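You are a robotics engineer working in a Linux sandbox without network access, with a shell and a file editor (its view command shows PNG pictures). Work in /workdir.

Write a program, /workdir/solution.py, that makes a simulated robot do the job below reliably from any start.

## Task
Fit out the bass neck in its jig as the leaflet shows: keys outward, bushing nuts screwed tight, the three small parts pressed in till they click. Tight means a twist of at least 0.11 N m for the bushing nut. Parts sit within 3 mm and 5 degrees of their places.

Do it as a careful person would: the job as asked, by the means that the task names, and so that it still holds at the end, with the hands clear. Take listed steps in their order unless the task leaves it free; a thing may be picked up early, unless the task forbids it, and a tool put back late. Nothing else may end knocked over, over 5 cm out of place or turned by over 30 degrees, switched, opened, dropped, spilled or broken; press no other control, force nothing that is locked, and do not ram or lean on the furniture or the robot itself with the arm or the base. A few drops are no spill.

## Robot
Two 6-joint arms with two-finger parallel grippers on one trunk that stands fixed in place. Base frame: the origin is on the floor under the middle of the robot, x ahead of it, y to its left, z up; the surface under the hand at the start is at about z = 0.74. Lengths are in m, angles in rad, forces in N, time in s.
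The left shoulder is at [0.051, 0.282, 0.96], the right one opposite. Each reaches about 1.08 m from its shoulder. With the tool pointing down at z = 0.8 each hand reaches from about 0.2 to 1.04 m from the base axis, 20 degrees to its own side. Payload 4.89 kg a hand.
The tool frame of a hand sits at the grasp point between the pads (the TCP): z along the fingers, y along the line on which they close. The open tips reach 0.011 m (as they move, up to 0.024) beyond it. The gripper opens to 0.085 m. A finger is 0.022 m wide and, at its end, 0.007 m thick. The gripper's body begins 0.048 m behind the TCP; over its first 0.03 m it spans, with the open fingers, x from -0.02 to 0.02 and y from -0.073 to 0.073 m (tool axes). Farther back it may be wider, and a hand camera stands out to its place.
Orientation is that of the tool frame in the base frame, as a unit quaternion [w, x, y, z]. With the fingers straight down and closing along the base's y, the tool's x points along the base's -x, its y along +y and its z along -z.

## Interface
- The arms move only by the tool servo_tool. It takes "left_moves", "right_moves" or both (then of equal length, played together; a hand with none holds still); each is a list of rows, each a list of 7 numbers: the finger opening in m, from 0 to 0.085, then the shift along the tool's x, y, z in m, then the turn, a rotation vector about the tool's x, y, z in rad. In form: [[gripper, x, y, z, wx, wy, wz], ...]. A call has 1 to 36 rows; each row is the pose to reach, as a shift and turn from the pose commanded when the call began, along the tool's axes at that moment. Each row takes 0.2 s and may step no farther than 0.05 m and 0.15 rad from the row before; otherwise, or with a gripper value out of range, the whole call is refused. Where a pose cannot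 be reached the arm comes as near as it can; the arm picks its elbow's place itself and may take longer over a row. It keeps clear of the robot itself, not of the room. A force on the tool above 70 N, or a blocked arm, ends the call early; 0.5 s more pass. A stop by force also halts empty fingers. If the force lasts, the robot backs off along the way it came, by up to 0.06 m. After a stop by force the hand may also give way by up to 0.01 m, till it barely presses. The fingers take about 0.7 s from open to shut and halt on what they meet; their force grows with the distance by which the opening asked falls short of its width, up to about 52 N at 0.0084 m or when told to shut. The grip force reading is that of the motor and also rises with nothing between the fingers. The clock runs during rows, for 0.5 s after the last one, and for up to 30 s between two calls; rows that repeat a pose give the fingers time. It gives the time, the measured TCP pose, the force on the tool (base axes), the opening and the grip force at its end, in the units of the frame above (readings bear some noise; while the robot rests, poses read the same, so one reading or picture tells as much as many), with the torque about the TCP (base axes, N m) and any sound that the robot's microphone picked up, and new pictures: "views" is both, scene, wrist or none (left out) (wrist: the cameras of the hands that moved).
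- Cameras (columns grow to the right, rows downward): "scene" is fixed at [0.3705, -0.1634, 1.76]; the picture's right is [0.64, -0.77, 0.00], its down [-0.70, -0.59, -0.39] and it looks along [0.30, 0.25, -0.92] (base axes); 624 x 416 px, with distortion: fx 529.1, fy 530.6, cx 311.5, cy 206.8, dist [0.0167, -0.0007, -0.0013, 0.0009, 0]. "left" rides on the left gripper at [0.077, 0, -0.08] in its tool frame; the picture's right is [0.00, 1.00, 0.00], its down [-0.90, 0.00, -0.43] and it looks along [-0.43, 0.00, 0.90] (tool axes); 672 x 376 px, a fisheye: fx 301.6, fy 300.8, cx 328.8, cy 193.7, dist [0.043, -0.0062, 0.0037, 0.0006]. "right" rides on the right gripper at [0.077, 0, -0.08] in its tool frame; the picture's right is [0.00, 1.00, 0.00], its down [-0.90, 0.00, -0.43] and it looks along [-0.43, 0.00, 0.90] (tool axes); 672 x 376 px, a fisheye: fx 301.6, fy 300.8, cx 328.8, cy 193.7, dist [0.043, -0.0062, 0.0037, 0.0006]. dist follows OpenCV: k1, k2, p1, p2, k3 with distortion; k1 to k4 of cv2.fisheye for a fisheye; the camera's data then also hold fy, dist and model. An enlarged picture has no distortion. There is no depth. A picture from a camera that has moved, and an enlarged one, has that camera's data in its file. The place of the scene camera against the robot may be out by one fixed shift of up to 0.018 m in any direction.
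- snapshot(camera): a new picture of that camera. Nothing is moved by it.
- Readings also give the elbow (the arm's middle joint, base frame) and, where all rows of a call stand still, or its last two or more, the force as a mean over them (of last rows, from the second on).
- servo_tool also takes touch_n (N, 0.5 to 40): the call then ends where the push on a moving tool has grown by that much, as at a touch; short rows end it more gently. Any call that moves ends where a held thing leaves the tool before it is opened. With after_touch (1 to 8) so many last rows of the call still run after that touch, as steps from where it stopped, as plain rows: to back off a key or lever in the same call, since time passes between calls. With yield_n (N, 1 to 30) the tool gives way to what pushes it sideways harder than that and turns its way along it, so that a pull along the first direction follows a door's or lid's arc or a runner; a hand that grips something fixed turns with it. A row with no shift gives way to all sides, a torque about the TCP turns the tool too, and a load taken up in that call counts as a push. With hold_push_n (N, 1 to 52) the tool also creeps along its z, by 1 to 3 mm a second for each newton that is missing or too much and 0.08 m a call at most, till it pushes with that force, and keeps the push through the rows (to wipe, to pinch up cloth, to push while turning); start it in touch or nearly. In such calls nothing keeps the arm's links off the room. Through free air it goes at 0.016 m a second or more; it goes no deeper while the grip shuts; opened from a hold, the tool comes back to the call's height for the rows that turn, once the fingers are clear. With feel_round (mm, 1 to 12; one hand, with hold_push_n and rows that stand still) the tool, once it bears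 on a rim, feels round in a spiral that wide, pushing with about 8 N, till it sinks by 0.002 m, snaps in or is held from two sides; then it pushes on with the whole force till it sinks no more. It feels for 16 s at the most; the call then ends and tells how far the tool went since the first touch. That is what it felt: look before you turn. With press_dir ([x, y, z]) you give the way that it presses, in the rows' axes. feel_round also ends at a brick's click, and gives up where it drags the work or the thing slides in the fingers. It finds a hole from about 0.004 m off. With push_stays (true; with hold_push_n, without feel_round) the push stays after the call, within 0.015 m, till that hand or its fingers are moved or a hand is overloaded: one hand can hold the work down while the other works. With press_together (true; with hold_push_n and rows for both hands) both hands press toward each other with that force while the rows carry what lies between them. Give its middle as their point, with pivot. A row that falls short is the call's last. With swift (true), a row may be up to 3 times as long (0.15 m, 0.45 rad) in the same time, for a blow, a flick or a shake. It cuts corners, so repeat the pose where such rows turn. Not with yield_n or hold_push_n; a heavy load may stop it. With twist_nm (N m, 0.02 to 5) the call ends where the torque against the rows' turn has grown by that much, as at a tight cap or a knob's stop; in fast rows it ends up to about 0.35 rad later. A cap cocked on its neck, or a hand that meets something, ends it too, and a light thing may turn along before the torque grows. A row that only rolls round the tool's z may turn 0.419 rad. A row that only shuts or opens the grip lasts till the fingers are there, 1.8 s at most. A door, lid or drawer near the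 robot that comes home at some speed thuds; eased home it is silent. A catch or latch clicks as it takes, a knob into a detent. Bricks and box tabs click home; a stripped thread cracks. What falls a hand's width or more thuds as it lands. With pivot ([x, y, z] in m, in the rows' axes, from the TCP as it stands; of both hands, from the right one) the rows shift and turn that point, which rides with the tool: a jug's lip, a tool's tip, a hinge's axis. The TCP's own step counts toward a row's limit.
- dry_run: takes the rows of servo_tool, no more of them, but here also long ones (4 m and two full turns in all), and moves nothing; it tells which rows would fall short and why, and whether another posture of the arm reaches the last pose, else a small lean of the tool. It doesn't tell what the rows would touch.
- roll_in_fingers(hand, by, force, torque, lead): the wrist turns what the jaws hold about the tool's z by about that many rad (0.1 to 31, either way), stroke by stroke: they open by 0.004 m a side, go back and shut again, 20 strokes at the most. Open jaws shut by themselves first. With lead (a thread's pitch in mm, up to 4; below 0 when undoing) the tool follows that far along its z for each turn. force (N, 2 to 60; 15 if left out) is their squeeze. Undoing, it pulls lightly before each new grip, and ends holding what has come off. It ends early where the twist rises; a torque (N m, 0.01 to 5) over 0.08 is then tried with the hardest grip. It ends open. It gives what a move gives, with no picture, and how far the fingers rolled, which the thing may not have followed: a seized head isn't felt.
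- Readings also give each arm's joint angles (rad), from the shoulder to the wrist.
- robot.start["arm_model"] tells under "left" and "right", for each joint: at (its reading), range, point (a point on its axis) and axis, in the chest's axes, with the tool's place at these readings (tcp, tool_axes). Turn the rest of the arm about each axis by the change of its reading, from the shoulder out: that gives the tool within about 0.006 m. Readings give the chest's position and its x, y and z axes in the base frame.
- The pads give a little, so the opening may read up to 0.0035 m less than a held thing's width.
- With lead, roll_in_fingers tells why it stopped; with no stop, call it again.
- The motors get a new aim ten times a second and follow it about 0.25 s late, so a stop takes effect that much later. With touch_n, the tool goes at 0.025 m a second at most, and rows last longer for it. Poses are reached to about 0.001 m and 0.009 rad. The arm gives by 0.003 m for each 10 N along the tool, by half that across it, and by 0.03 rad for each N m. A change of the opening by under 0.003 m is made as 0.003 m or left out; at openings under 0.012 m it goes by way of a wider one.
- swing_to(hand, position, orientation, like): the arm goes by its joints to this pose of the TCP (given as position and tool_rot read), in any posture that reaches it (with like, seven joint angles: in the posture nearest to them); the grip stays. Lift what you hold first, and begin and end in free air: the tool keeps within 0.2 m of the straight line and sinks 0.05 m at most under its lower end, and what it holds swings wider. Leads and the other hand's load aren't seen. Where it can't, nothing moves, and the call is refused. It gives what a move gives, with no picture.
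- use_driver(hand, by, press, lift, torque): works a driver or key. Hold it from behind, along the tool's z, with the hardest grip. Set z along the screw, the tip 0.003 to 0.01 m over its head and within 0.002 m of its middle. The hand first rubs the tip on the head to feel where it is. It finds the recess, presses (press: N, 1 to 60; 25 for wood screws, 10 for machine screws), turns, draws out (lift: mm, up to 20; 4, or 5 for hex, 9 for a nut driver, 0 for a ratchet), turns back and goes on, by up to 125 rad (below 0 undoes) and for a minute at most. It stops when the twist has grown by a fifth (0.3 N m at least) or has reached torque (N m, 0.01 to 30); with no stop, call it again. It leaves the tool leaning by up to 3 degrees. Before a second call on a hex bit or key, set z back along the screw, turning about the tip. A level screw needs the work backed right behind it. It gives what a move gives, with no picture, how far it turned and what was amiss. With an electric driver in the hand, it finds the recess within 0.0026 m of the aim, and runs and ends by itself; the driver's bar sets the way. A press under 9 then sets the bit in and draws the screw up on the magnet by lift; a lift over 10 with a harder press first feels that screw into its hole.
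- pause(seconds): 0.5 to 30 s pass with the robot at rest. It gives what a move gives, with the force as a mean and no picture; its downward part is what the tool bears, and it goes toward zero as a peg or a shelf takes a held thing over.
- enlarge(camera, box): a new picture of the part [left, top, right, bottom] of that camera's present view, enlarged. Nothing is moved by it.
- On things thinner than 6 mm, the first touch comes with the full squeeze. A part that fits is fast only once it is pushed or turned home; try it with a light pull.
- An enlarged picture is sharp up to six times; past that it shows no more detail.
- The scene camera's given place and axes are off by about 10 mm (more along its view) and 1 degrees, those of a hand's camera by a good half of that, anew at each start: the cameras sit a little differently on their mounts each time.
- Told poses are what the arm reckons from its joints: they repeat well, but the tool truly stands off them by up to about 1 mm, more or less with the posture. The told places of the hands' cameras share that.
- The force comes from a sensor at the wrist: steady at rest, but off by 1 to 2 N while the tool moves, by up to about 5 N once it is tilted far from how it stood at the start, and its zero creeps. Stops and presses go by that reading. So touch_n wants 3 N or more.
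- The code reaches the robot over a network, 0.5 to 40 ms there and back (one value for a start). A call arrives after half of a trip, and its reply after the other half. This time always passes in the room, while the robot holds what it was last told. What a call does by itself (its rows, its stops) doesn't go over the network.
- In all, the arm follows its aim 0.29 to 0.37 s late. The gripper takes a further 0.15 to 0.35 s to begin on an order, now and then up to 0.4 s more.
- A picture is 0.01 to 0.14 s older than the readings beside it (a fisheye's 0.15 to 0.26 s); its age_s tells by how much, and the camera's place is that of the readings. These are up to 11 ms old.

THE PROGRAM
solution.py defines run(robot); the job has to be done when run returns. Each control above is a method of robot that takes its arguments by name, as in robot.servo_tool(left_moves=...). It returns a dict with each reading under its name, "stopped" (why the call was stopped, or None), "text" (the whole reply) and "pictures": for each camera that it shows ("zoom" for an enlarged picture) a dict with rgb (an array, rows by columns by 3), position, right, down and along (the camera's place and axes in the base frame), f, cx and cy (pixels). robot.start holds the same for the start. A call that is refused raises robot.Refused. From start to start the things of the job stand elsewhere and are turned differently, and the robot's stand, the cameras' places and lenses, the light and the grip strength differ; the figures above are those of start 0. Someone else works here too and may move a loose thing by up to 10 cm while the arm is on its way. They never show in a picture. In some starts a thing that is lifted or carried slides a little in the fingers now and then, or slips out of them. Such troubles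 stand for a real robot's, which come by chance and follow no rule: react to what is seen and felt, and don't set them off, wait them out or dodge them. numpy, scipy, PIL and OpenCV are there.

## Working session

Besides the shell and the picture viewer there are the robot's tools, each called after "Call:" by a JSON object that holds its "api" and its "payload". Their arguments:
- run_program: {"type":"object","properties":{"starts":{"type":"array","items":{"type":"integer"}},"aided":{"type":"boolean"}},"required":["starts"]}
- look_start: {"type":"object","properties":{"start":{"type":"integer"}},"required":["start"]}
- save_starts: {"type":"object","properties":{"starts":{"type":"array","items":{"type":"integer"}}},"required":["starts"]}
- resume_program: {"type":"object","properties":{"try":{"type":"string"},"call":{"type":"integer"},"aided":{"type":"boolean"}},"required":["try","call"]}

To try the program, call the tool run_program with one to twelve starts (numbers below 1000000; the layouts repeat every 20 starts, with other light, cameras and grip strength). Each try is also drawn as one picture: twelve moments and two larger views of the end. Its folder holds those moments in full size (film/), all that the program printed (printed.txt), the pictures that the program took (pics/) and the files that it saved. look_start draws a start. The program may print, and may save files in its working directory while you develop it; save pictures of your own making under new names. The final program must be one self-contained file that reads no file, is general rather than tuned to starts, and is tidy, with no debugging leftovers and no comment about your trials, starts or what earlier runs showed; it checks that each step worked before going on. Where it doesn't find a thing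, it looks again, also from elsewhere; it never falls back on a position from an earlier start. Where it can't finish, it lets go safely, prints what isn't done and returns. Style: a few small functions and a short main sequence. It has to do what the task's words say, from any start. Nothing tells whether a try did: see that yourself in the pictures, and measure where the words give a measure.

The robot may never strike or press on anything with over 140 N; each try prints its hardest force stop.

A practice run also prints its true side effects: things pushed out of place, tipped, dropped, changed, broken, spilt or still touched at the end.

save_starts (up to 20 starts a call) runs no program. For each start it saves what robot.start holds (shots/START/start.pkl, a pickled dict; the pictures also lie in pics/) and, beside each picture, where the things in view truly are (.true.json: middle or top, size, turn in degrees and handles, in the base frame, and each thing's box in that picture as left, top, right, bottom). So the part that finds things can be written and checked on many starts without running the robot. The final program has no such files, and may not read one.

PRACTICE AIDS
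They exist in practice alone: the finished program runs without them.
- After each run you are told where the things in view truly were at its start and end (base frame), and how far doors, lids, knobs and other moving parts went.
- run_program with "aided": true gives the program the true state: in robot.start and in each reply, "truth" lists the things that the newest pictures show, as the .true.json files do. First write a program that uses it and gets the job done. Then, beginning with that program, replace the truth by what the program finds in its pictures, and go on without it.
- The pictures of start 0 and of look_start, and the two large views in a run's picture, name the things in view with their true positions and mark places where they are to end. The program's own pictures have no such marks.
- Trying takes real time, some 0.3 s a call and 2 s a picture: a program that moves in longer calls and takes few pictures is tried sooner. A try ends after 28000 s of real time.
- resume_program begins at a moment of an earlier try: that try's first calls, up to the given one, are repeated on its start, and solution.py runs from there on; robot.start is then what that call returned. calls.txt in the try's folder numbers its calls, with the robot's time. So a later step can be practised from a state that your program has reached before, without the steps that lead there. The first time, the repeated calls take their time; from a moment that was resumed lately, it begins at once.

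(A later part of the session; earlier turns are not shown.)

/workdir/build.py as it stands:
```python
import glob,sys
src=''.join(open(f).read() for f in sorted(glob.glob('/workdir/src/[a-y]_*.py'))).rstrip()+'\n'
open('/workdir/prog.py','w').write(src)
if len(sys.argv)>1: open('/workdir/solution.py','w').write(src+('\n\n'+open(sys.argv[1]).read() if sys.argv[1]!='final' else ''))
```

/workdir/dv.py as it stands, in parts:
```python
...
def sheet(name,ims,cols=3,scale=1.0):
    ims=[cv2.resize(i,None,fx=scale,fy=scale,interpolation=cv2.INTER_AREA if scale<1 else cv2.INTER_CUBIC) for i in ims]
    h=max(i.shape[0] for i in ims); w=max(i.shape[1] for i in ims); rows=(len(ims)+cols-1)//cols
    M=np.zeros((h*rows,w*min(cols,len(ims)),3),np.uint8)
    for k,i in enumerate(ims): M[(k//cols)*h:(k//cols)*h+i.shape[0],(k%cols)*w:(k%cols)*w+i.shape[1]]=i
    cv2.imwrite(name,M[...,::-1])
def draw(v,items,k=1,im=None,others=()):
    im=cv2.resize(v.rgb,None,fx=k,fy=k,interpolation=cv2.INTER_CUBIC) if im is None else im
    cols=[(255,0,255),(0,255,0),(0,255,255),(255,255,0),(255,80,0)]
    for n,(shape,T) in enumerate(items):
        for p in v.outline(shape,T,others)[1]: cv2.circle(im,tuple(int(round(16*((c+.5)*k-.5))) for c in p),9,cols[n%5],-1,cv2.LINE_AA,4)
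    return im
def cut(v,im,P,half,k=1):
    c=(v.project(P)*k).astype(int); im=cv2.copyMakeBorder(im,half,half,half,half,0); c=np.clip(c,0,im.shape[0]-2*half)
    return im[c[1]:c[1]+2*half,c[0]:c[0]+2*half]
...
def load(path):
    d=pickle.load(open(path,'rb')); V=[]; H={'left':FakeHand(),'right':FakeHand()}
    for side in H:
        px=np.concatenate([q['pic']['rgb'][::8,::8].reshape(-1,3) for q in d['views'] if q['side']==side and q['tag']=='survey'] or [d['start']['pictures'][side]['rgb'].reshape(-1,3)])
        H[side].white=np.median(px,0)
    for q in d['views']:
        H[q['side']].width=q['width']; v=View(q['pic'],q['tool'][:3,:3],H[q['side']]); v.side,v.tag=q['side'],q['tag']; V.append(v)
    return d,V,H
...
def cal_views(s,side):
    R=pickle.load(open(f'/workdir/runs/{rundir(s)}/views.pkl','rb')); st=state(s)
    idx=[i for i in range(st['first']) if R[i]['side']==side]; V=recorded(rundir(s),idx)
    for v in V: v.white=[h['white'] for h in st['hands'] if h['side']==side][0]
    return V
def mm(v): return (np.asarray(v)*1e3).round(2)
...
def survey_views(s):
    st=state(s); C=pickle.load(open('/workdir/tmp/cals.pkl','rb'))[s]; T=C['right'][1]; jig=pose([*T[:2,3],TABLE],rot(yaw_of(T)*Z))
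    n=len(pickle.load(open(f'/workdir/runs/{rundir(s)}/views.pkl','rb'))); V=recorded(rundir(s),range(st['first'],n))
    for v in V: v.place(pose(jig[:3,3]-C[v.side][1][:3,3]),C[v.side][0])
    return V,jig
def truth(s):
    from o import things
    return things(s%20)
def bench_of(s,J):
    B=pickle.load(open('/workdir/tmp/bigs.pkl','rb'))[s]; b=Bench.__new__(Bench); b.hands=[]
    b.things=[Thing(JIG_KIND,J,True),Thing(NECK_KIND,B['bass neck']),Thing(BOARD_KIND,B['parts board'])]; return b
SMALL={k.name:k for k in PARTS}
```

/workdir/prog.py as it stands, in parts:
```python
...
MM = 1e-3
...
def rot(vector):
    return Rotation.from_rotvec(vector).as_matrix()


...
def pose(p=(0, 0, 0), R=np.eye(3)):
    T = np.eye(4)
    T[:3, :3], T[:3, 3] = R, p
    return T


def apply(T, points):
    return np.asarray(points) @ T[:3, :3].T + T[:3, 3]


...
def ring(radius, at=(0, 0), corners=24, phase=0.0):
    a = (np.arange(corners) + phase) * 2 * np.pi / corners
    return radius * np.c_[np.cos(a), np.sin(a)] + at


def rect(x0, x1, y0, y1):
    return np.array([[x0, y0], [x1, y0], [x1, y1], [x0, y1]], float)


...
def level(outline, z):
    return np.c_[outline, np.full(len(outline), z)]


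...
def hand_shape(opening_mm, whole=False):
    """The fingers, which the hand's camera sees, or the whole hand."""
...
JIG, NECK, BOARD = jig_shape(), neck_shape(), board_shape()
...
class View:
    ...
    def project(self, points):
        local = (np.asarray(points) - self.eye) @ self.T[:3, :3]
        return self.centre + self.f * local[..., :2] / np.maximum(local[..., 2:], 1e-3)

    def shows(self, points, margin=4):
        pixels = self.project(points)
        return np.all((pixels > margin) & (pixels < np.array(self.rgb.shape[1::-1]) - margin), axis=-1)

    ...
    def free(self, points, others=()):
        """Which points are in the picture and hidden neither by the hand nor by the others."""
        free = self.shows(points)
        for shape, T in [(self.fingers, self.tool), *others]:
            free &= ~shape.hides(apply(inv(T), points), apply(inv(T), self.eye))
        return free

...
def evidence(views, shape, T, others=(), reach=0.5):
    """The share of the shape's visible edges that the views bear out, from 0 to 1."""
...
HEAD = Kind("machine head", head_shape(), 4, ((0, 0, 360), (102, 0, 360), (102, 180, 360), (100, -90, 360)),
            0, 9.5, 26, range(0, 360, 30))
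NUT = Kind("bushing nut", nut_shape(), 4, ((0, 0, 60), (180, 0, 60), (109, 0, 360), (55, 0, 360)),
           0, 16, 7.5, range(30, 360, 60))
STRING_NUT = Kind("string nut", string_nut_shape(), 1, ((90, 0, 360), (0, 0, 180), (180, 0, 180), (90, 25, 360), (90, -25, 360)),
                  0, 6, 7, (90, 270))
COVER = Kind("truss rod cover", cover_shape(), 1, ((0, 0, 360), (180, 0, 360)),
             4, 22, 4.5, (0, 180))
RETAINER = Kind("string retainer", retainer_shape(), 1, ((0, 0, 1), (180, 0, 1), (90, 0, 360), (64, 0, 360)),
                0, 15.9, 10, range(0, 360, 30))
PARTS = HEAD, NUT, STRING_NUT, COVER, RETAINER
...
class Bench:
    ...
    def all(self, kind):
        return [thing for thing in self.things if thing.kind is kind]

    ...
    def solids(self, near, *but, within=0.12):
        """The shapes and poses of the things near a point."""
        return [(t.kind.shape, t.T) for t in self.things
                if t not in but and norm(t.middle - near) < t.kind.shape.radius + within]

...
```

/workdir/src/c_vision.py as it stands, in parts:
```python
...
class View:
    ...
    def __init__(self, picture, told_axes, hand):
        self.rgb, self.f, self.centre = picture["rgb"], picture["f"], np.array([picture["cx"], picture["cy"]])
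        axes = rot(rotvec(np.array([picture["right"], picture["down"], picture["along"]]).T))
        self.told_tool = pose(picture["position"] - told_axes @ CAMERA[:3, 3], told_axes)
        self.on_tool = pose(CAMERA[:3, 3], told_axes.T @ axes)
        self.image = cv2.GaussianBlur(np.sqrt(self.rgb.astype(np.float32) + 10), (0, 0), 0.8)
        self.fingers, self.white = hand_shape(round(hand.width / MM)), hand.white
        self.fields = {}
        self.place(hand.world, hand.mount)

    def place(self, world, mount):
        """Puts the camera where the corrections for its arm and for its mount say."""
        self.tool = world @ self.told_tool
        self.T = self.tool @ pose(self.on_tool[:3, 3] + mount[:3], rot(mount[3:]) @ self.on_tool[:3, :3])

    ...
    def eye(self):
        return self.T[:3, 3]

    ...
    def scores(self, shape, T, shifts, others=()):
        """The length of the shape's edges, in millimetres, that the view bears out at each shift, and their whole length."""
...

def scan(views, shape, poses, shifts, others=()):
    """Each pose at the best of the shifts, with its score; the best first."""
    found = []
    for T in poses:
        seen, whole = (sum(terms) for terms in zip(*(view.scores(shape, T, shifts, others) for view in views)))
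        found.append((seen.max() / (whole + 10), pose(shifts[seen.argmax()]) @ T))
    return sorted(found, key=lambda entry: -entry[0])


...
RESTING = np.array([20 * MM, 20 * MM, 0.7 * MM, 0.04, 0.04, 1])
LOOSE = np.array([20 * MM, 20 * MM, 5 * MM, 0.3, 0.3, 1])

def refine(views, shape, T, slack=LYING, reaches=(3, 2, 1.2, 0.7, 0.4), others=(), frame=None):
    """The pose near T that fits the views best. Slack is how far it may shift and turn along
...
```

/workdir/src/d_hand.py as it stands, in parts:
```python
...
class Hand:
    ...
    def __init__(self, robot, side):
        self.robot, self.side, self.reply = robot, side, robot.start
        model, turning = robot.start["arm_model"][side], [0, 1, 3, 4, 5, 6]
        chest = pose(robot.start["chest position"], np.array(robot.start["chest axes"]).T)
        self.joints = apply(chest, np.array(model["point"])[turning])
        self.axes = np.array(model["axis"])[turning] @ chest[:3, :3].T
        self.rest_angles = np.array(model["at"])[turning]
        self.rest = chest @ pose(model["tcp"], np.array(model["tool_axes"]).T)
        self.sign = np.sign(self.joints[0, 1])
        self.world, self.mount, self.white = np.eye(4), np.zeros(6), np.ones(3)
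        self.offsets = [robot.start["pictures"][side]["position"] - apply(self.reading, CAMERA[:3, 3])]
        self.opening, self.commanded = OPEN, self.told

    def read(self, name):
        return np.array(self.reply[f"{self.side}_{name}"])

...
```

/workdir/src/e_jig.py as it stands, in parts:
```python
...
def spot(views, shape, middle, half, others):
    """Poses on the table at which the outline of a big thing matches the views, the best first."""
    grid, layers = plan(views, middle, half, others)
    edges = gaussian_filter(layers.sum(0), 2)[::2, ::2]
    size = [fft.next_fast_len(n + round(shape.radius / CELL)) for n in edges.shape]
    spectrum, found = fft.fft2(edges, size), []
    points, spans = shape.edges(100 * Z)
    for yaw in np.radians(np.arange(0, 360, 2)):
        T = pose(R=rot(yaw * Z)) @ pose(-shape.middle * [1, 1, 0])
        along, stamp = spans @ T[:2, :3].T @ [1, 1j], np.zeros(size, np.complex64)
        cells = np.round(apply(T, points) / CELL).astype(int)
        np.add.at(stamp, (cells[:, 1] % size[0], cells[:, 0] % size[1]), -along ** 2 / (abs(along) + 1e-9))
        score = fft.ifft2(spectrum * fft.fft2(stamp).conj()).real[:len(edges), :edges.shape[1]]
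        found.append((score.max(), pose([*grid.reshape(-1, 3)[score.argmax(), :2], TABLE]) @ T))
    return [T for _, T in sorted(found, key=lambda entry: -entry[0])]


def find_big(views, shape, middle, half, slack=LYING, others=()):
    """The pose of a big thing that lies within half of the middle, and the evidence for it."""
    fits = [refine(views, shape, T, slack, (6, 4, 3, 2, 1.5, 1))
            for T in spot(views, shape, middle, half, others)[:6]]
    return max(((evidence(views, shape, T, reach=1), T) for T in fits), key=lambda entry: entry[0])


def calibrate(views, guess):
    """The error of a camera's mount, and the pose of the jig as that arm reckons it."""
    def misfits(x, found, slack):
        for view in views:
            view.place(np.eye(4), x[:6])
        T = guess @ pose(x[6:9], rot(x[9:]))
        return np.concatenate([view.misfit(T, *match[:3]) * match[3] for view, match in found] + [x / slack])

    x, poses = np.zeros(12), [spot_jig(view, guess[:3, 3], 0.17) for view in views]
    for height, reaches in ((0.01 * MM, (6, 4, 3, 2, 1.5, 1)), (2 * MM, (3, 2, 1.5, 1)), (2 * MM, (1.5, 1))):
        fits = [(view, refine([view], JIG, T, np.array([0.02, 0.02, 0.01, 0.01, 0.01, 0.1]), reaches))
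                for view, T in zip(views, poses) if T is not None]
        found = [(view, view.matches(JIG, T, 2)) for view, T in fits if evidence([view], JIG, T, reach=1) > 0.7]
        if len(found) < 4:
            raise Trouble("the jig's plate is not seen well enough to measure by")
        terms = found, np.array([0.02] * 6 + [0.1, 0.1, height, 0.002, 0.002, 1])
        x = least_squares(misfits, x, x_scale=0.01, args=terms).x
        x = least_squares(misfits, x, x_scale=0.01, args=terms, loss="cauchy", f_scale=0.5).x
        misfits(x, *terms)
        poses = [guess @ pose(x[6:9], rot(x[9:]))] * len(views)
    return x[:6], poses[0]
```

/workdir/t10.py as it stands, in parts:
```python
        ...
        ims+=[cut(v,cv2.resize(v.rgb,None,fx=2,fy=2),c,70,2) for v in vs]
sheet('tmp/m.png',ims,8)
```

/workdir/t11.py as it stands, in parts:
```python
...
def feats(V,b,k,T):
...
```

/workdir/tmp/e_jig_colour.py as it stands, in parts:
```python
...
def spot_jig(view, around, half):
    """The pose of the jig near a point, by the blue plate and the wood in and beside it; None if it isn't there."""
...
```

```bash
cd /workdir && cat > t12.py <<'E'
from dv import *
F=pickle.load(open('tmp/feats.pkl','rb'))
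G={HEAD:(.4,2.6,-.35,.35),NUT:(.4,2.6,-.35,.35),STRING_NUT:(1.1,2.6,0.03,.35),COVER:(0,.75,-.2,.2),RETAINER:(.4,2.6,.4,2)}
for k in PARTS:
    g=G[k]
    for name,sel in (('true',lambda f:f[5]),('onpart',lambda f:not f[5] and f[6]),('clutter',lambda f:not f[5] and not f[6])):
        A=np.array([[f[2],f[3],f[4],f[8],f[2]+f[3],f[2]+f[3]-f[8],f[2]+f[3]+f[4]-f[8]] for f in F if f[1]==k.name and sel(f) and g[0]<f[7].mean()<g[1] and g[2]<np.log(f[7][0]/f[7][2])<g[3]])
        if len(A): print(f'{k.name[:10]:10} {name:8} {len(A):4}',' | '.join('%s %.2f %.2f %.2f'%(n,*np.percentile(A[:,j],[0,50,100])) for j,n in enumerate(['e','sc','lump','clut','e+s','e+s-c','all'])))
E
python3 t12.py
```

```text
machine he true       80 e 0.52 0.61 0.68 | sc 0.31 0.39 0.45 | lump 0.32 0.45 0.52 | clut 0.07 0.13 0.22 | e+s 0.89 0.99 1.11 | e+s-c 0.76 0.86 1.00 | all 1.18 1.31 1.49
machine he clutter     2 e 0.47 0.48 0.49 | sc 0.20 0.21 0.21 | lump 0.21 0.22 0.22 | clut 0.15 0.17 0.18 | e+s 0.68 0.69 0.70 | e+s-c 0.52 0.52 0.52 | all 0.74 0.74 0.75
bushing nu true       76 e 0.51 0.76 0.86 | sc 0.23 0.39 0.48 | lump 0.25 0.45 0.55 | clut 0.05 0.15 0.31 | e+s 0.75 1.14 1.29 | e+s-c 0.60 0.99 1.14 | all 0.87 1.43 1.65
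bushing nu onpart     33 e 0.45 0.47 0.54 | sc 0.20 0.21 0.31 | lump 0.32 0.45 0.51 | clut 0.10 0.41 0.53 | e+s 0.65 0.69 0.81 | e+s-c 0.19 0.29 0.70 | all 0.63 0.73 1.17
bushing nu clutter    87 e 0.45 0.50 0.71 | sc 0.20 0.26 0.39 | lump 0.21 0.27 0.34 | clut 0.16 0.30 0.57 | e+s 0.66 0.75 1.02 | e+s-c 0.11 0.48 0.64 | all 0.33 0.74 0.90
string nut true       23 e 0.56 0.71 0.83 | sc 0.33 0.39 0.46 | lump 0.23 0.33 0.41 | clut 0.11 0.15 0.31 | e+s 0.96 1.10 1.27 | e+s-c 0.76 0.95 1.13 | all 1.03 1.25 1.49
string nut onpart      8 e 0.45 0.49 0.63 | sc 0.22 0.24 0.40 | lump 0.29 0.43 0.48 | clut 0.19 0.31 0.41 | e+s 0.67 0.73 1.04 | e+s-c 0.33 0.40 0.85 | all 0.66 0.83 1.16
string nut clutter   146 e 0.47 0.73 0.83 | sc 0.22 0.37 0.42 | lump 0.22 0.26 0.33 | clut 0.13 0.17 0.54 | e+s 0.75 1.10 1.23 | e+s-c 0.28 0.92 1.06 | all 0.56 1.18 1.34
truss rod  true       28 e 0.67 0.76 0.82 | sc 0.46 0.53 0.56 | lump 0.23 0.29 0.37 | clut 0.14 0.19 0.27 | e+s 1.16 1.27 1.37 | e+s-c 0.89 1.11 1.18 | all 1.18 1.38 1.51
truss rod  onpart      1 e 0.47 0.47 0.47 | sc 0.23 0.23 0.23 | lump 0.45 0.45 0.45 | clut 0.19 0.19 0.19 | e+s 0.70 0.70 0.70 | e+s-c 0.52 0.52 0.52 | all 0.96 0.96 0.96
truss rod  clutter     8 e 0.48 0.52 0.58 | sc 0.28 0.30 0.36 | lump 0.22 0.26 0.28 | clut 0.24 0.39 0.46 | e+s 0.77 0.82 0.89 | e+s-c 0.39 0.40 0.65 | all 0.63 0.67 0.91
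string ret true       17 e 0.65 0.76 0.84 | sc 0.54 0.60 0.63 | lump 0.29 0.46 0.51 | clut 0.09 0.15 0.23 | e+s 1.24 1.35 1.45 | e+s-c 1.10 1.21 1.29 | all 1.47 1.66 1.75
string ret clutter     1 e 0.49 0.49 0.49 | sc 0.23 0.23 0.23 | lump 0.25 0.25 0.25 | clut 0.61 0.61 0.61 | e+s 0.72 0.72 0.72 | e+s-c 0.11 0.11 0.11 | all 0.36 0.36 0.36
```

```bash
cd /workdir && cat > t13.py <<'E'
from dv import *
F=pickle.load(open('tmp/feats.pkl','rb')); ims=[]
k=STRING_NUT; g=(1.1,2.6,0.03,.35)
for s in range(20,40,2):
    V,J=survey_views(s)
    q=sorted([f for f in F if f[0]==s and f[1]==k.name and not f[5] and g[0]<f[7].mean()<g[1] and g[2]<np.log(f[7][0]/f[7][2])<g[3]],key=lambda f:-(f[2]+f[3]-f[8]))[:2]
    for f in q:
        T=f[-1]; c=apply(T,k.shape.middle); v=min([v for v in V if v.shows(c)],key=lambda v:norm(v.project(c)-v.centre))
        im=cut(v,draw(v,[(k.shape,T)],1),c,55,1).copy(); cv2.putText(im,'%d %.2f %.2f'%(s,f[2],f[3]),(2,12),0,.4,(0,255,0)); ims.append(im)
sheet('tmp/m.png',ims,10)
E
python3 t13.py
```

```text
(no output)
```

View /workdir/tmp/m.png

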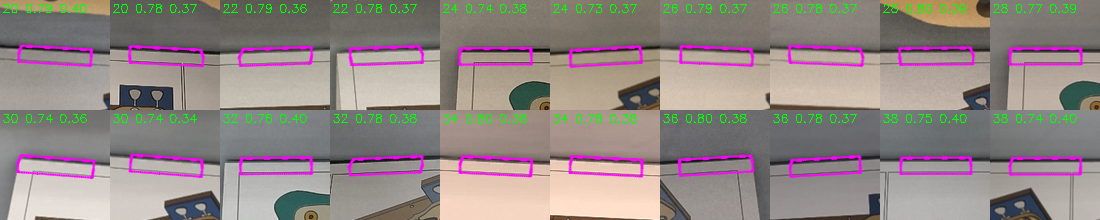

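```bash
cd /workdir && cat > t14.py <<'E'
from dv import *
from multiprocessing import Pool
F=pickle.load(open('tmp/feats.pkl','rb'))
def one(s):
    V,J=survey_views(s); b=bench_of(s,J); out=[]
    for f in F:
        if f[0]!=s: continue
        k=SMALL[f[1]]; T=f[-1]; sh=k.shape; c=apply(T,sh.middle); oth=b.solids(c,within=.07)
        vs=sorted([v for v in V if v.free(c+level(ring(.015,corners=4),0)).all()],key=lambda v:norm(v.project(c)-v.centre))[:4]
        ax=[T[:3,1]*[1,1,0],np.cross(T[:3,1],Z)]; ax=[a/norm(a) for a in ax]
        es=[evidence(vs,sh,pose(sg*a*(np.ptp(sh.points@T[:3,:3].T@a)+.002))@T,oth) for a in ax for sg in (1,-1)]
        out.append(f+(max(es),np.mean(es)))
    return out
if __name__=='__main__':
    cv2.setNumThreads(1); F=sum(Pool(2).map(one,range(20,40),1),[]); pickle.dump(F,open('tmp/feats2.pkl','wb'))
    G={HEAD:(.4,2.6,-.35,.35),NUT:(.4,2.6,-.35,.35),STRING_NUT:(1.1,2.6,0.03,.35),COVER:(0,.75,-.2,.2),RETAINER:(.4,2.6,.4,2)}
    for k in PARTS:
      g=G[k]
      for name,sel in (('true',lambda f:f[5]),('onpart',lambda f:not f[5] and f[6]),('clutter',lambda f:not f[5] and not f[6])):
        A=np.array([[f[2],f[3],f[-2],f[-1],f[2]+f[3]-f[-2],f[2]+f[3]-f[-1],f[2]+f[3]-f[-2]+f[4]] for f in F if f[1]==k.name and sel(f)])
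        if len(A): print(f'{k.name[:10]:10} {name:8} {len(A):4}',' | '.join('%s %.2f %.2f %.2f'%(n,*np.percentile(A[:,j],[0,50,100])) for j,n in enumerate(['e','sc','max','mean','e+s-max','e+s-mean','+l'])))
E
time python3 t14.py
```

```text
machine he true       80 e 0.52 0.61 0.68 | sc 0.31 0.39 0.45 | max 0.07 0.16 0.25 | mean 0.07 0.13 0.20 | e+s-max 0.70 0.84 0.97 | e+s-mean 0.74 0.87 0.99 | +l 1.11 1.28 1.47
machine he clutter     5 e 0.45 0.47 0.51 | sc 0.20 0.21 0.21 | max 0.22 0.29 0.40 | mean 0.16 0.20 0.26 | e+s-max 0.32 0.39 0.45 | e+s-mean 0.45 0.48 0.51 | +l 0.56 0.62 0.66
bushing nu true       76 e 0.51 0.76 0.86 | sc 0.23 0.39 0.48 | max 0.09 0.16 0.42 | mean 0.08 0.13 0.26 | e+s-max 0.50 0.96 1.17 | e+s-mean 0.55 0.98 1.19 | +l 0.76 1.38 1.67
bushing nu onpart     36 e 0.45 0.47 0.54 | sc 0.20 0.22 0.31 | max 0.12 0.28 0.38 | mean 0.10 0.20 0.29 | e+s-max 0.32 0.41 0.68 | e+s-mean 0.40 0.50 0.70 | +l 0.71 0.86 1.14
bushing nu clutter   117 e 0.45 0.50 0.71 | sc 0.20 0.25 0.39 | max 0.19 0.42 0.68 | mean 0.15 0.26 0.44 | e+s-max 0.22 0.35 0.50 | e+s-mean 0.37 0.50 0.66 | +l 0.45 0.61 0.82
string nut true       23 e 0.56 0.71 0.83 | sc 0.33 0.39 0.46 | max 0.21 0.27 0.40 | mean 0.14 0.17 0.25 | e+s-max 0.63 0.81 1.03 | e+s-mean 0.74 0.92 1.10 | +l 0.90 1.13 1.41
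string nut onpart     69 e 0.45 0.49 0.64 | sc 0.20 0.22 0.40 | max 0.14 0.32 0.54 | mean 0.09 0.21 0.41 | e+s-max 0.25 0.40 0.76 | e+s-mean 0.39 0.50 0.87 | +l 0.55 0.83 1.07
string nut clutter   300 e 0.46 0.65 0.87 | sc 0.20 0.31 0.42 | max 0.13 0.46 0.80 | mean 0.08 0.30 0.58 | e+s-max 0.15 0.45 0.84 | e+s-mean 0.35 0.64 0.97 | +l 0.46 0.72 1.08
truss rod  true       28 e 0.67 0.76 0.82 | sc 0.46 0.53 0.56 | max 0.11 0.18 0.28 | mean 0.09 0.15 0.20 | e+s-max 0.93 1.11 1.21 | e+s-mean 0.99 1.14 1.23 | +l 1.22 1.38 1.55
truss rod  onpart     29 e 0.45 0.47 0.52 | sc 0.21 0.24 0.29 | max 0.17 0.25 0.33 | mean 0.10 0.19 0.25 | e+s-max 0.37 0.45 0.59 | e+s-mean 0.46 0.54 0.67 | +l 0.64 0.90 1.03
truss rod  clutter    93 e 0.45 0.51 0.69 | sc 0.22 0.28 0.36 | max 0.14 0.39 0.59 | mean 0.08 0.26 0.37 | e+s-max 0.22 0.47 0.70 | e+s-mean 0.43 0.56 0.76 | +l 0.48 0.72 0.94
string ret true       17 e 0.65 0.76 0.84 | sc 0.54 0.60 0.63 | max 0.09 0.16 0.29 | mean 0.08 0.14 0.22 | e+s-max 1.05 1.18 1.29 | e+s-mean 1.10 1.21 1.31 | +l 1.42 1.65 1.74
string ret onpart     30 e 0.45 0.48 0.56 | sc 0.23 0.29 0.35 | max 0.16 0.24 0.45 | mean 0.12 0.21 0.30 | e+s-max 0.35 0.53 0.65 | e+s-mean 0.39 0.58 0.69 | +l 0.59 0.98 1.11
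string ret clutter    29 e 0.45 0.54 0.63 | sc 0.20 0.23 0.26 | max 0.34 0.44 0.53 | mean 0.28 0.34 0.40 | e+s-max 0.22 0.33 0.41 | e+s-mean 0.31 0.43 0.53 | +l 0.44 0.58 0.65
real	0m15.060s
user	0m28.675s
sys	0m0.552s
```

```bash
cd /workdir && cat > t15.py <<'E'
from dv import *
import matplotlib; matplotlib.use('Agg'); import matplotlib.pyplot as plt
E
python3 -c "import matplotlib" ; cat > t15.py <<'E'
from dv import *
ims=[]
def corners(t):
    R=rot(np.radians(t['yaw'])*Z)[:2,:2]; s=np.array(t['size'][:2])/2
    return rect(-s[0],s[0],-s[1],s[1])@R.T+t['centre'][:2]
for s in range(20):
    T=truth(s); im=np.full((210,300,3),255,np.uint8)
    px=lambda P:np.c_[150-np.array(P)[:,1]*200,250-np.array(P)[:,0]*200].astype(np.int32)
    known=[t for t in T if t['name'] in SMALL or t['name'] in('jig','bass neck','parts board')]
    for t in T:
        cv2.polylines(im,[px(corners(t))],True,(0,0,0) if t in known else (255,0,0))
    P=np.concatenate([corners(t) for t in known]+[[[.2,.5],[.2,-.5]]]); H=ConvexHull(P); cv2.polylines(im,[px(P[H.vertices])],True,(0,180,0))
    cv2.putText(im,str(s),(2,12),0,.45,(0,0,255)); ims.append(im)
    if s<2: print([(t['name'],t['centre'],t['size'],t['yaw'],t.get('tilt')) for t in T if t not in known or t['name']=='jig'])
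sheet('tmp/m.png',ims,5)
E
python3 t15.py
```

```text
[]
[]Traceback (most recent call last):
  File "<string>", line 1, in <module>
    import matplotlib
ModuleNotFoundError: No module named 'matplotlib'
```

View /workdir/tmp/m.png

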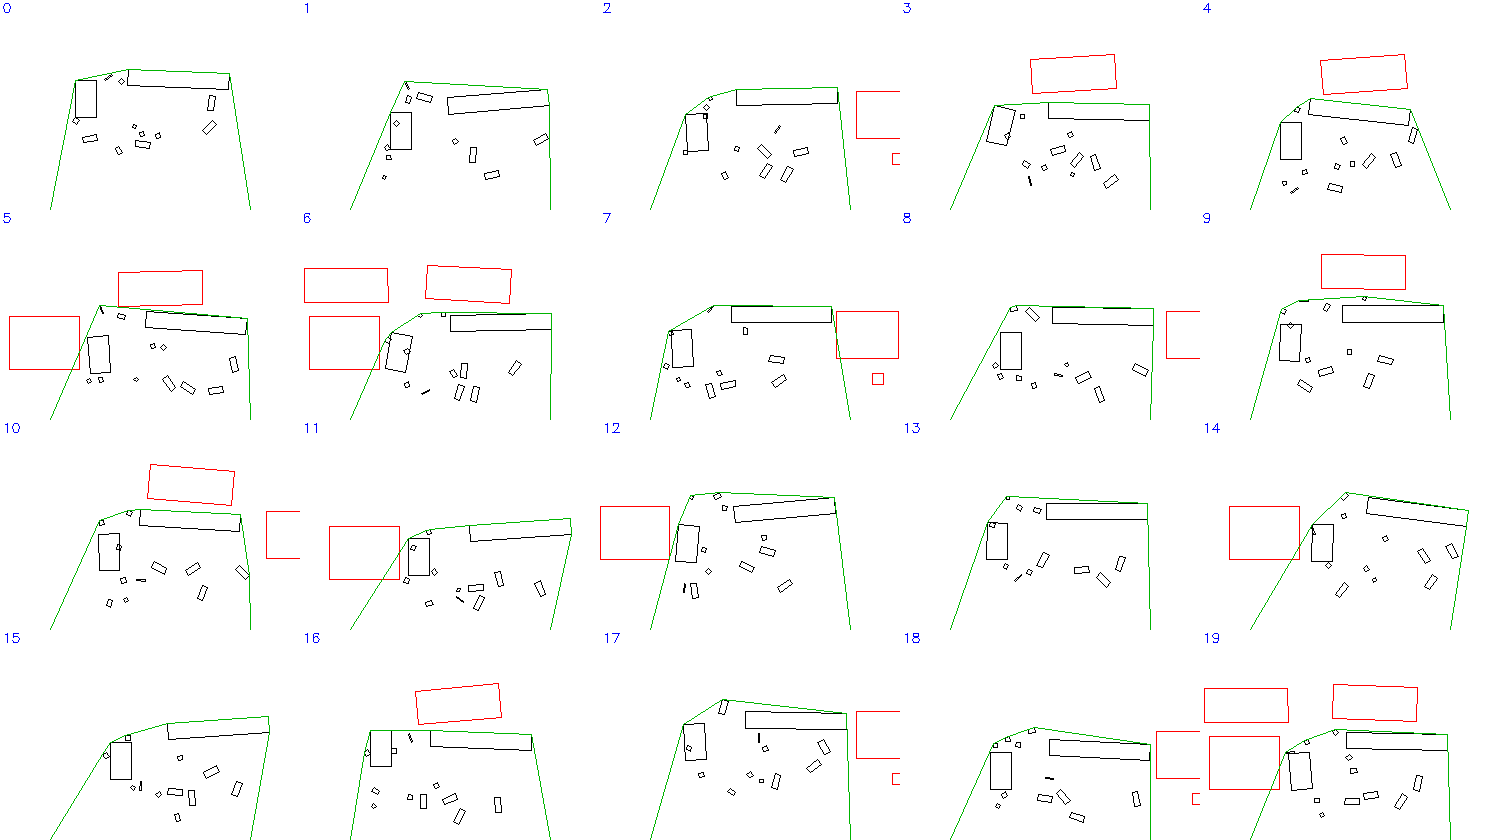

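```bash
cd /workdir && cat > t15.py <<'E'
from dv import *
for s in range(20):
    T=truth(s)
    print(s,[(t['name'][:22],np.round(t['centre'],2).tolist(),np.round(t['size'],2).tolist(),round(t['yaw'])) for t in T if t['name'] not in SMALL and t['name'] not in('bass neck','parts board')])
E
python3 t15.py | cut -c1-330; ls runs | tail -30 | tr '\n' ' '; ls runs/021_start39
```

```text
0 []
1 []
2 [('white tub', [0.68, -0.68, 0.78], [0.31, 0.24, 0.07], -90), ('sticker roll', [0.46, -0.74, 0.81], [0.05, 0.05, 0.02], -90)]
3 [('bass neck leaflet', [0.88, -0.12, 0.88], [0.42, 0.17, 0.28], -86)]
4 [('bass neck leaflet', [0.88, -0.07, 0.88], [0.42, 0.17, 0.28], -86)]
5 [('bass neck leaflet', [0.86, -0.05, 0.88], [0.42, 0.17, 0.28], -89), ('bass body', [0.59, 0.53, 0.77], [0.35, 0.26, 0.05], -90)]
6 [('bass neck leaflet', [0.88, -0.09, 0.88], [0.42, 0.17, 0.28], -93), ('bass body', [0.59, 0.53, 0.77], [0.35, 0.26, 0.05], -90), ('bass body leaflet', [0.87, 0.52, 0.88], [0.42, 0.17, 0.28], -90)]
7 [('white tub', [0.62, -0.58, 0.78], [0.31, 0.24, 0.07], -90), ('sticker roll', [0.4, -0.64, 0.81], [0.05, 0.05, 0.02], -90)]
8 [('white tub', [0.62, -0.74, 0.78], [0.31, 0.24, 0.07], -90), ('sticker roll', [0.4, -0.79, 0.81], [0.05, 0.05, 0.02], -90)]
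9 [('bass neck leaflet', [0.94, -0.07, 0.88], [0.42, 0.17, 0.28], -91)]
10 [('bass neck leaflet', [0.93, -0.2, 0.88], [0.42, 0.17, 0.28], -95), ('white tub', [0.68, -0.74, 0.78], [0.31, 0.24, 0.07], -90)]
11 [('bass body', [0.59, 0.43, 0.77], [0.35, 0.26, 0.05], -90)]
12 [('bass body', [0.69, 0.58, 0.77], [0.35, 0.26, 0.05], -90)]
13 []
14 [('bass body', [0.69, 0.43, 0.77], [0.35, 0.26, 0.05], -90)]
15 []
16 [('bass neck leaflet', [0.88, -0.04, 0.88], [0.42, 0.17, 0.28], -85)]
17 [('sticker roll', [0.5, -0.74, 0.81], [0.05, 0.05, 0.02], -90), ('white tub', [0.72, -0.68, 0.78], [0.31, 0.24, 0.07], -90)]
18 [('white tub', [0.62, -0.68, 0.78], [0.31, 0.24, 0.07], -90), ('sticker roll', [0.4, -0.74, 0.81], [0.05, 0.05, 0.02], -90)]
19 [('bass neck leaflet', [0.89, -0.12, 0.88], [0.42, 0.17, 0.28], -92), ('bass body leaflet', [0.87, 0.52, 0.88], [0.42, 0.17, 0.28], -90), ('bass body', [0.59, 0.53, 0.77], [0.35, 0.26, 0.05], -90)]
010_start0 011_start0 012_start0 013_start0 014_start0 015_start0 016_start0 017_start0 018_start0 019_start0 020_start20 020_start21 020_start22 020_start23 020_start24 020_start25 020_start26 020_start27 020_start28 020_start29 021_start30 021_start31 021_start32 021_start33 021_start34 021_start35 021_start36 021_start37 021_start38 021_start39 calls.txt
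film
film.png
pics
printed.txt
solution.py
start.pkl
state.pkl
v000.png
v001.png
v002.png
v003.png
v004.png
v005.png
v006.png
v007.png
v008.png
v009.png
v010.png
v011.png
v012.png
v013.png
v014.png
v015.png
v016.png
v017.png
v018.png
v019.png
v020.png
v021.png
v022.png
v023.png
v024.png
v025.png
v026.png
v027.png
v028.png
v029.png
v030.png
v031.png
v032.png
v033.png
v034.png
v035.png
v036.png
v037.png
v038.png
v039.png
v040.png
v041.png
v042.png
v043.png
views.pkl
```

```bash
cd /workdir && cat t9.py t8.py | head -60; grep -n "bigs" *.py | head; cat devrun.py; cat runs/019_start0/printed.txt | head -60
```

```text
from dv import *
import prog,inspect
R=pickle.load(open('runs/012_start0/views.pkl','rb')); n=len(R)
V=recorded('012_start0',range(n-3,n)); T=pose([.86162,.04544,.73986],rot(np.radians(-92.2)*Z))
src=inspect.getsource(neck_shape)
for dz in (-.5,0,.5,1):
    exec(src.replace('24.7',str(24.7+dz)).replace('20.5, 24.4',f'{20.5+dz}, {24.4+dz}')); S=neck_shape()
    for sl in (LYING+[0,0,.002,0,0,0],LOOSE):
        U=refine(V,S,T,sl,(3,2,1,.6,.4)); print(dz,U[:3,3],rotvec(inv(T)@U)*1e3,round(evidence(V,S,U),3),[round(evidence([v],S,U),2) for v in V])
from dv import *
for s in (5,19,14):
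    d,V,H=load(f'runs/006_start{s}/data.pkl')
    for side in H:
        vs=[v for v in V if v.side==side]
        D=np.array([v.told_tool[:3,:3]@(v.on_tool[:3,3]-CAMERA[:3,3]) for v in vs])*1e3; P=np.array([v.told_tool[:3,3] for v in vs])
        A=np.c_[np.ones(len(P)),P-P.mean(0)]; c=np.linalg.lstsq(A,D,rcond=None)[0]
        print(s,side,D.mean(0).round(2),D.std(0).round(2),'after linear',(D-A@c).std(0).round(2))
V=recorded('011_start0'); J=pose([.712,.151,.74],rot(-np.pi/2*Z))
for side in ('left','right'):
  for mode in ('told','tool'):
    vs=[v for v in recorded('011_start0',range(1,13) if side=='left' else range(14,25))]
    for v in vs:
        v.white=np.array([112.,114,113])
        if mode=='tool': v.on_tool[:3,3]=CAMERA[:3,3]
        v.place(np.eye(4),np.zeros(6))
    m,T=calibrate(vs,J)
    E=np.array([(1e3*(refine([v],JIG,T,reaches=(1,1,.7),frame=T)-T)[:2,3]) for v in vs])
    print(side,mode,(m*1e3).round(2),T[:3,3],'rms',E.std(0).round(2))
dv.py:58:    B=pickle.load(open('/workdir/tmp/bigs.pkl','rb'))[s]; b=Bench.__new__(Bench); b.hands=[]
t1.py:19:    pickle.dump(dict(zip(range(20,40),Pool(2).map(one,range(20,40),1))),open('tmp/bigs.pkl','wb'))
"dev-only helpers for runs"
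import pickle, numpy as np, cv2, time
class Counted:
    def __init__(s,robot): s.__dict__.update(r=robot,n=0,start=robot.start,Refused=robot.Refused,last=robot.start)
    def __getattr__(s,name):
        f=getattr(s.r,name)
        def g(**k):
            s.n+=1; s.last=f(**k); return s.last
        return g
neck [-0.29  1.06 33.21] yaw -0.02 tilt 0.15 0.7063322734341491
[498.35 155.52 740.68] yaw -151.52 tilt 0.00
truss rod cover yaw 180.0 0.02
  grip 21.8 52.2 [-0.6 -0.1  0.2]
  in hand 4 [0.7  0.7  0.7  0.68] d [-0.67  0.07 -0.38] [-1.42 45.19  9.68] base d [ 0.03 -0.22 -0.03] e 0.78
  hover [ 0.36  0.15 11.09] [-0.9  0.   0.3]
  on False [-0.24 -0.45  2.69] [-0.8 -0.1  1.4] ["left joints allow a turn about the tool's z of: [4.887, -1.047]"]
  in hand 5 [0.69 0.76 0.74 0.76] d [ 0.55  0.09 -0.32] [  0.32 -28.76  -3.12] base d [-0.65 -0.92 -0.02] e 0.79
  push 3 [-0.35 -0.43  2.59] [-0.6 -0.2  2.6] [-0.68 -0.11  2.42] [] ['stopped', 'text', 'time_s', 'truth', 'pictures']
  push 6 [-0.15 -0.53  2.39] [-1.8  0.5  6.8] [-1.48  0.39  5.75] [] ['stopped', 'text', 'time_s', 'truth', 'pictures']
  push 10 [-0.45 -0.53  2.29] [-2.4  0.8  9.1] [-2.29  0.85  9.02] [] ['stopped', 'text', 'time_s', 'truth', 'pictures']
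  push 20 [-0.25 -0.63  1.99] [-5.   1.5 19. ] [-4.68  0.52 17.85] [] ['stopped', 'text', 'time_s', 'truth', 'pictures']
  push 30 [-0.35 -0.23  0.99] [-9.7  3.7 29.3] [-8.85  2.89 27.86] ['heard: snap'] ['stopped', 'text', 'time_s', 'heard', 'truth', 'pictures']
  push 45 [-0.35 -0.23  0.99] [-11.5   3.8  45.1] [-11.09   3.62  42.53] [] ['stopped', 'text', 'time_s', 'truth', 'pictures']
  in hand 6 [0.7  0.75 0.74 0.72] d [ 1.23  0.17 -0.31] [-0.69 -1.42 -7.54] base d [-0.5  -0.75 -0.04] e 0.69
   part [-0.   -0.03 -0.44] yaw 0.30 tilt 1.85 0.76
  touch False [-0.67  0.33  1.25] ["left joints allow a turn about the tool's z of: [4.887, -1.047]"]
  push 10 [-0.57  0.33  0.85] [-3.   1.7 10.7] [-2.63  1.38  8.93] []
  push 30 [-0.17  0.23  0.45] [-8.5  4.8 29.2] [-8.71  3.57 26.5 ] []
  push 48 [-0.07  0.33  0.35] [-13.9   4.2  47.2] [-13.37   4.22  44.49] []
   part [-0.08  0.2  -1.16] yaw 0.25 tilt 0.71 0.83
[618.72  77.76 739.49] yaw -108.19 tilt 0.00
string retainer yaw 0.0 -0.00014278587344000726
  grip 0.0 41.6 [-0.2 -0.1  1. ]
  in hand 11 [0.22 0.   0.05 0.  ] d [-0.12 -0.1   0.  ] [ -0.19 -27.15   7.14] base d [ 0.06 -0.91  0.02] e 0.63
  hover [ 0.2   0.02 10.82] [-0.7  0.   0.2]
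  on True [ 0.3   0.02 -1.18] [-0.4 -0.1  0.5] []
  in hand 12 [0.11 0.   0.   0.01] d [0.23 0.07 0.  ] [-0.09  0.08 15.02] base d [ 0.   -0.68  0.03] e 0.69
  push 3 [ 0.3  -0.08 -8.09] [-0.5  0.   0.2] [-0.62  0.16  0.25] [] ['stopped', 'text', 'time_s', 'truth', 'pictures']
  push 6 [ 0.6  -0.28 -9.19] [-1.7  0.2  4.8] [-1.81  0.56  5.03] [] ['stopped', 'text', 'time_s', 'truth', 'pictures']
  push 10 [ 0.6  -0.18 -9.49] [-1.4 -0.8  9.9] [-1.45 -0.69  9.01] [] ['stopped', 'text', 'time_s', 'truth', 'pictures']
  push 20 [ 0.6   0.22 -9.89] [-4.2  0.2 20.6] [-3.86  0.13 18.35] [] ['stopped', 'text', 'time_s', 'truth', 'pictures']
  push 30 [ 0.6   0.32 -9.99] [-7.2  1.5 30.9] [-6.62  1.2  28.58] [] ['stopped', 'text', 'time_s', 'truth', 'pictures']
  push 45 [  0.7    0.52 -11.09] [-11.2   3.1  45.2] [-10.43   3.05  42.14] [] ['stopped', 'text', 'time_s', 'truth', 'pictures']
  in hand 13 [0.   0.1  0.04 0.08] d [ 4.06  0.17 -0.48] [  0.1  160.93  69.56] base d [ 0.14 -0.67  0.02] e 0.69
   part [0.33 0.09 5.43] yaw -0.68 tilt 2.00 0.28
  touch True [-0.33  0.42 -2.27] []
  push 10 [ -0.03   0.42 -11.27] [-3.2  1.1  9.5] [-2.54  0.8   7.  ] []
  push 30 [ -0.03   0.52 -11.37] [-9.   3.8 29.6] [-8.13  3.34 26.28] []
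  push 48 [ -0.03   0.62 -11.37] [-14.2   6.1  48.3] [-13.49   5.71  45.28] []
   part [ 0.49 -0.09  5.11] yaw 0.01 tilt 2.91 0.29
saved s0_small at call 110
corner 0 0.44 [-1.3  0.5  3.1]
corner -0.45 5.01 [-0.6  0.5  3.3]
corner 0.45 5.17 [-1.7  0.5  3.3]
corner 0.75 7.92 [-2.   0.4  3.3]
corner 0.95 28.51 [-2.5  0.   0.3]
```

```bash
cd /workdir && cp -r src tmp/src_v1 && python3 - <<'E'
import re
s=open('src/c_vision.py').read()
s=s.replace("self.fingers, self.white = hand_shape(round(hand.width / MM)), hand.white\n        self.fields = {}","self.fingers, self.fields = hand_shape(round(hand.width / MM)), {}")
s=s.replace('''LOOSE = np.array([20 * MM, 20 * MM, 5 * MM, 0.3, 0.3, 1])''','''AFLOAT = np.array([20 * MM, 20 * MM, 10 * MM, 0.01, 0.01, 0.1])''')
s=s.replace('''def scan(views, shape, poses, shifts, others=()):
    """Each pose at the best of the shifts, with its score; the best first."""
    found = []
    for T in poses:
        seen, whole = (sum(terms) for terms in zip(*(view.scores(shape, T, shifts, others) for view in views)))
        found.append((seen.max() / (whole + 10), pose(shifts[seen.argmax()]) @ T))
    return sorted(found, key=lambda entry: -entry[0])
''','''def square(half, pitch):
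    ticks = np.arange(-half, half + pitch / 2, pitch)
    return level(list(product(ticks, ticks)), 0)


def ranked(entries):
    return sorted(entries, key=lambda entry: -entry[0])


def scan(views, shape, poses, shifts, others=()):
    """Each pose at the best of the shifts, with its score; the best first."""
    found = []
    for T in poses:
        seen, whole = (sum(terms) for terms in zip(*(view.scores(shape, T, shifts, others) for view in views)))
        found.append((seen.max() / (whole + 10), pose(shifts[seen.argmax()]) @ T))
    return ranked(found)
''')
open('src/c_vision.py','w').write(s)
s=open('src/e_jig.py').read()
s=s.replace("return [T for _, T in sorted(found, key=lambda entry: -entry[0])]","return [T for _, T in ranked(found)]")
s=s.replace('''"""The pose of a big thing that lies within half of the middle, and the evidence for it."""''','''"""The evidence for a big thing within half of the middle, and its pose."""''')
s=s.replace("return max(((evidence(views, shape, T, reach=1), T) for T in fits), key=lambda entry: entry[0])","return ranked((evidence(views, shape, T, reach=1), T) for T in fits)[0]")
s=s.replace("x, poses = np.zeros(12), [spot_jig(view, guess[:3, 3], 0.17) for view in views]","x, poses = np.zeros(12), [scan([view], JIG, [guess], square(0.024, 2 * MM))[0][1] for view in views]")
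s=s.replace('''        fits = [(view, refine([view], JIG, T, np.array([0.02, 0.02, 0.01, 0.01, 0.01, 0.1]), reaches))
                for view, T in zip(views, poses) if T is not None]
''','''        fits = [(view, refine([view], JIG, T, AFLOAT, reaches)) for view, T in zip(views, poses)]
''')
open('src/e_jig.py','w').write(s)
s=open('src/d_hand.py').read()
s=s.replace("self.world, self.mount, self.white = np.eye(4), np.zeros(6), np.ones(3)","self.world, self.mount = np.eye(4), np.zeros(6)")
open('src/d_hand.py','w').write(s)
E
python3 build.py; cat > t16.py <<'E'
from dv import *
from multiprocessing import Pool
C=pickle.load(open('tmp/cals.pkl','rb'))
def one(s):
    out=[]
    for side in ('left','right'):
        V=cal_views(s,side)
        for v in V: v.place(np.eye(4),np.zeros(6))
        first=[v for v in V if v.span>.5]; t0=time.time()
        e,G=find_big([first[0]],JIG,first[0].target+24*MM*Z,(.25,.3),AFLOAT)
        try:
            m,T=calibrate([v for v in V if v.span<.5],G); m0,T0=C[s][side]
            out.append(f'{side[0]} e {e:.2f} guess {mm(G[:3,3]-T0[:3,3])} dm {abs(m-m0).max()*1e3:.2f} dT {norm(T[:3,3]-T0[:3,3])*1e3:.2f} {time.time()-t0:.0f}s')
        except Trouble as t: out.append(f'{side} FAIL {e:.2f}')
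    print(s,*out,flush=True)
if __name__=='__main__':
    cv2.setNumThreads(1); Pool(2).map(one,range(20,40),1)
E
time python3 t16.py
```

```text
20 l e 0.93 guess [ 0.7  -1.87  5.7 ] dm 0.00 dT 0.00 6s r e 0.94 guess [ 1.73  0.05 -4.23] dm 0.01 dT 0.00 5s
21 l e 0.94 guess [-3.67  7.89 -8.1 ] dm 0.02 dT 0.00 6s r e 0.93 guess [ 1.06 -5.23 -0.9 ] dm 0.01 dT 0.00 5s
22 l e 0.94 guess [ 0.55 -0.    4.16] dm 0.00 dT 0.00 5s r e 0.94 guess [-0.47  6.4  -3.21] dm 0.00 dT 0.00 5s
23 l e 0.95 guess [  4.76   4.21 -10.9 ] dm 0.01 dT 0.00 6s r e 0.94 guess [ 1.88 -3.55 -4.51] dm 0.01 dT 0.00 6s
24 l e 0.95 guess [ 9.29 -4.24 -7.84] dm 0.01 dT 0.00 5s r e 0.95 guess [2.93 4.85 5.05] dm 0.01 dT 0.00 7s
25 l e 0.95 guess [ 1.77 -4.21  2.01] dm 0.01 dT 0.00 6s r e 0.95 guess [ 4.22 -0.94 -9.67] dm 0.04 dT 0.04 7s
26 l e 0.94 guess [-5.87  2.36 -1.8 ] dm 0.01 dT 0.00 6s r e 0.95 guess [  0.33   0.37 -11.03] dm 0.00 dT 0.00 5s
27 l e 0.92 guess [-5.69 -4.53  1.91] dm 0.01 dT 0.00 5s r e 0.92 guess [ 2.99 -3.27 -7.64] dm 0.01 dT 0.00 5s
29 l e 0.90 guess [-0.73  4.42 -1.66] dm 0.01 dT 0.00 6s r e 0.92 guess [-3.    2.81 -0.24] dm 0.01 dT 0.00 5s
28 l e 0.95 guess [-6.42  5.2   0.15] dm 0.00 dT 0.00 6s r e 0.93 guess [ 3.44  1.72 -0.63] dm 0.01 dT 0.00 5s
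30 l e 0.94 guess [ 12.31   5.59 -10.37] dm 0.00 dT 0.00 5s r e 0.92 guess [  4.48   1.28 -12.29] dm 0.01 dT 0.01 6s
31 l e 0.92 guess [-5.14 -2.25 -6.34] dm 0.01 dT 0.00 6s r e 0.93 guess [ 3.41 -8.1   0.97] dm 0.01 dT 0.00 5s
32 l e 0.96 guess [-2.08 -5.66  3.82] dm 0.01 dT 0.00 7s r e 0.96 guess [ 5.77  1.42 -9.27] dm 0.01 dT 0.00 5s
33 l e 0.95 guess [ 3.88 -3.72  3.9 ] dm 0.00 dT 0.00 7s r e 0.95 guess [ -7.86  -1.37 -10.54] dm 0.01 dT 0.00 5s
34 l e 0.83 guess [ 2.54 10.06 -3.3 ] dm 0.01 dT 0.00 5s r e 0.95 guess [-0.49 -1.1   3.24] dm 0.02 dT 0.00 6s
35 l e 0.86 guess [-3.79  0.97  3.65] dm 0.02 dT 0.00 5s r e 0.89 guess [1.73 1.98 0.3 ] dm 0.00 dT 0.00 7s
36 l e 0.93 guess [-7.45 -0.22 -0.78] dm 0.00 dT 0.00 5s r e 0.92 guess [ 1.47  0.17 -1.41] dm 0.00 dT 0.00 5s
37 l e 0.93 guess [-0.16  1.8  -7.53] dm 0.01 dT 0.00 4s r e 0.93 guess [-3.52  2.72 -9.19] dm 0.01 dT 0.00 5s
38 l e 0.95 guess [-4.89 -0.43  8.09] dm 0.00 dT 0.00 5s r e 0.93 guess [-7.8  -0.04  6.32] dm 0.01 dT 0.00 6s
39 l e 0.95 guess [-2.91  4.53 -8.89] dm 0.02 dT 0.00 5s r e 0.94 guess [4.7  5.89 0.96] dm 0.01 dT 0.00 5s
real	1m57.888s
user	3m48.213s
sys	0m3.903s
```

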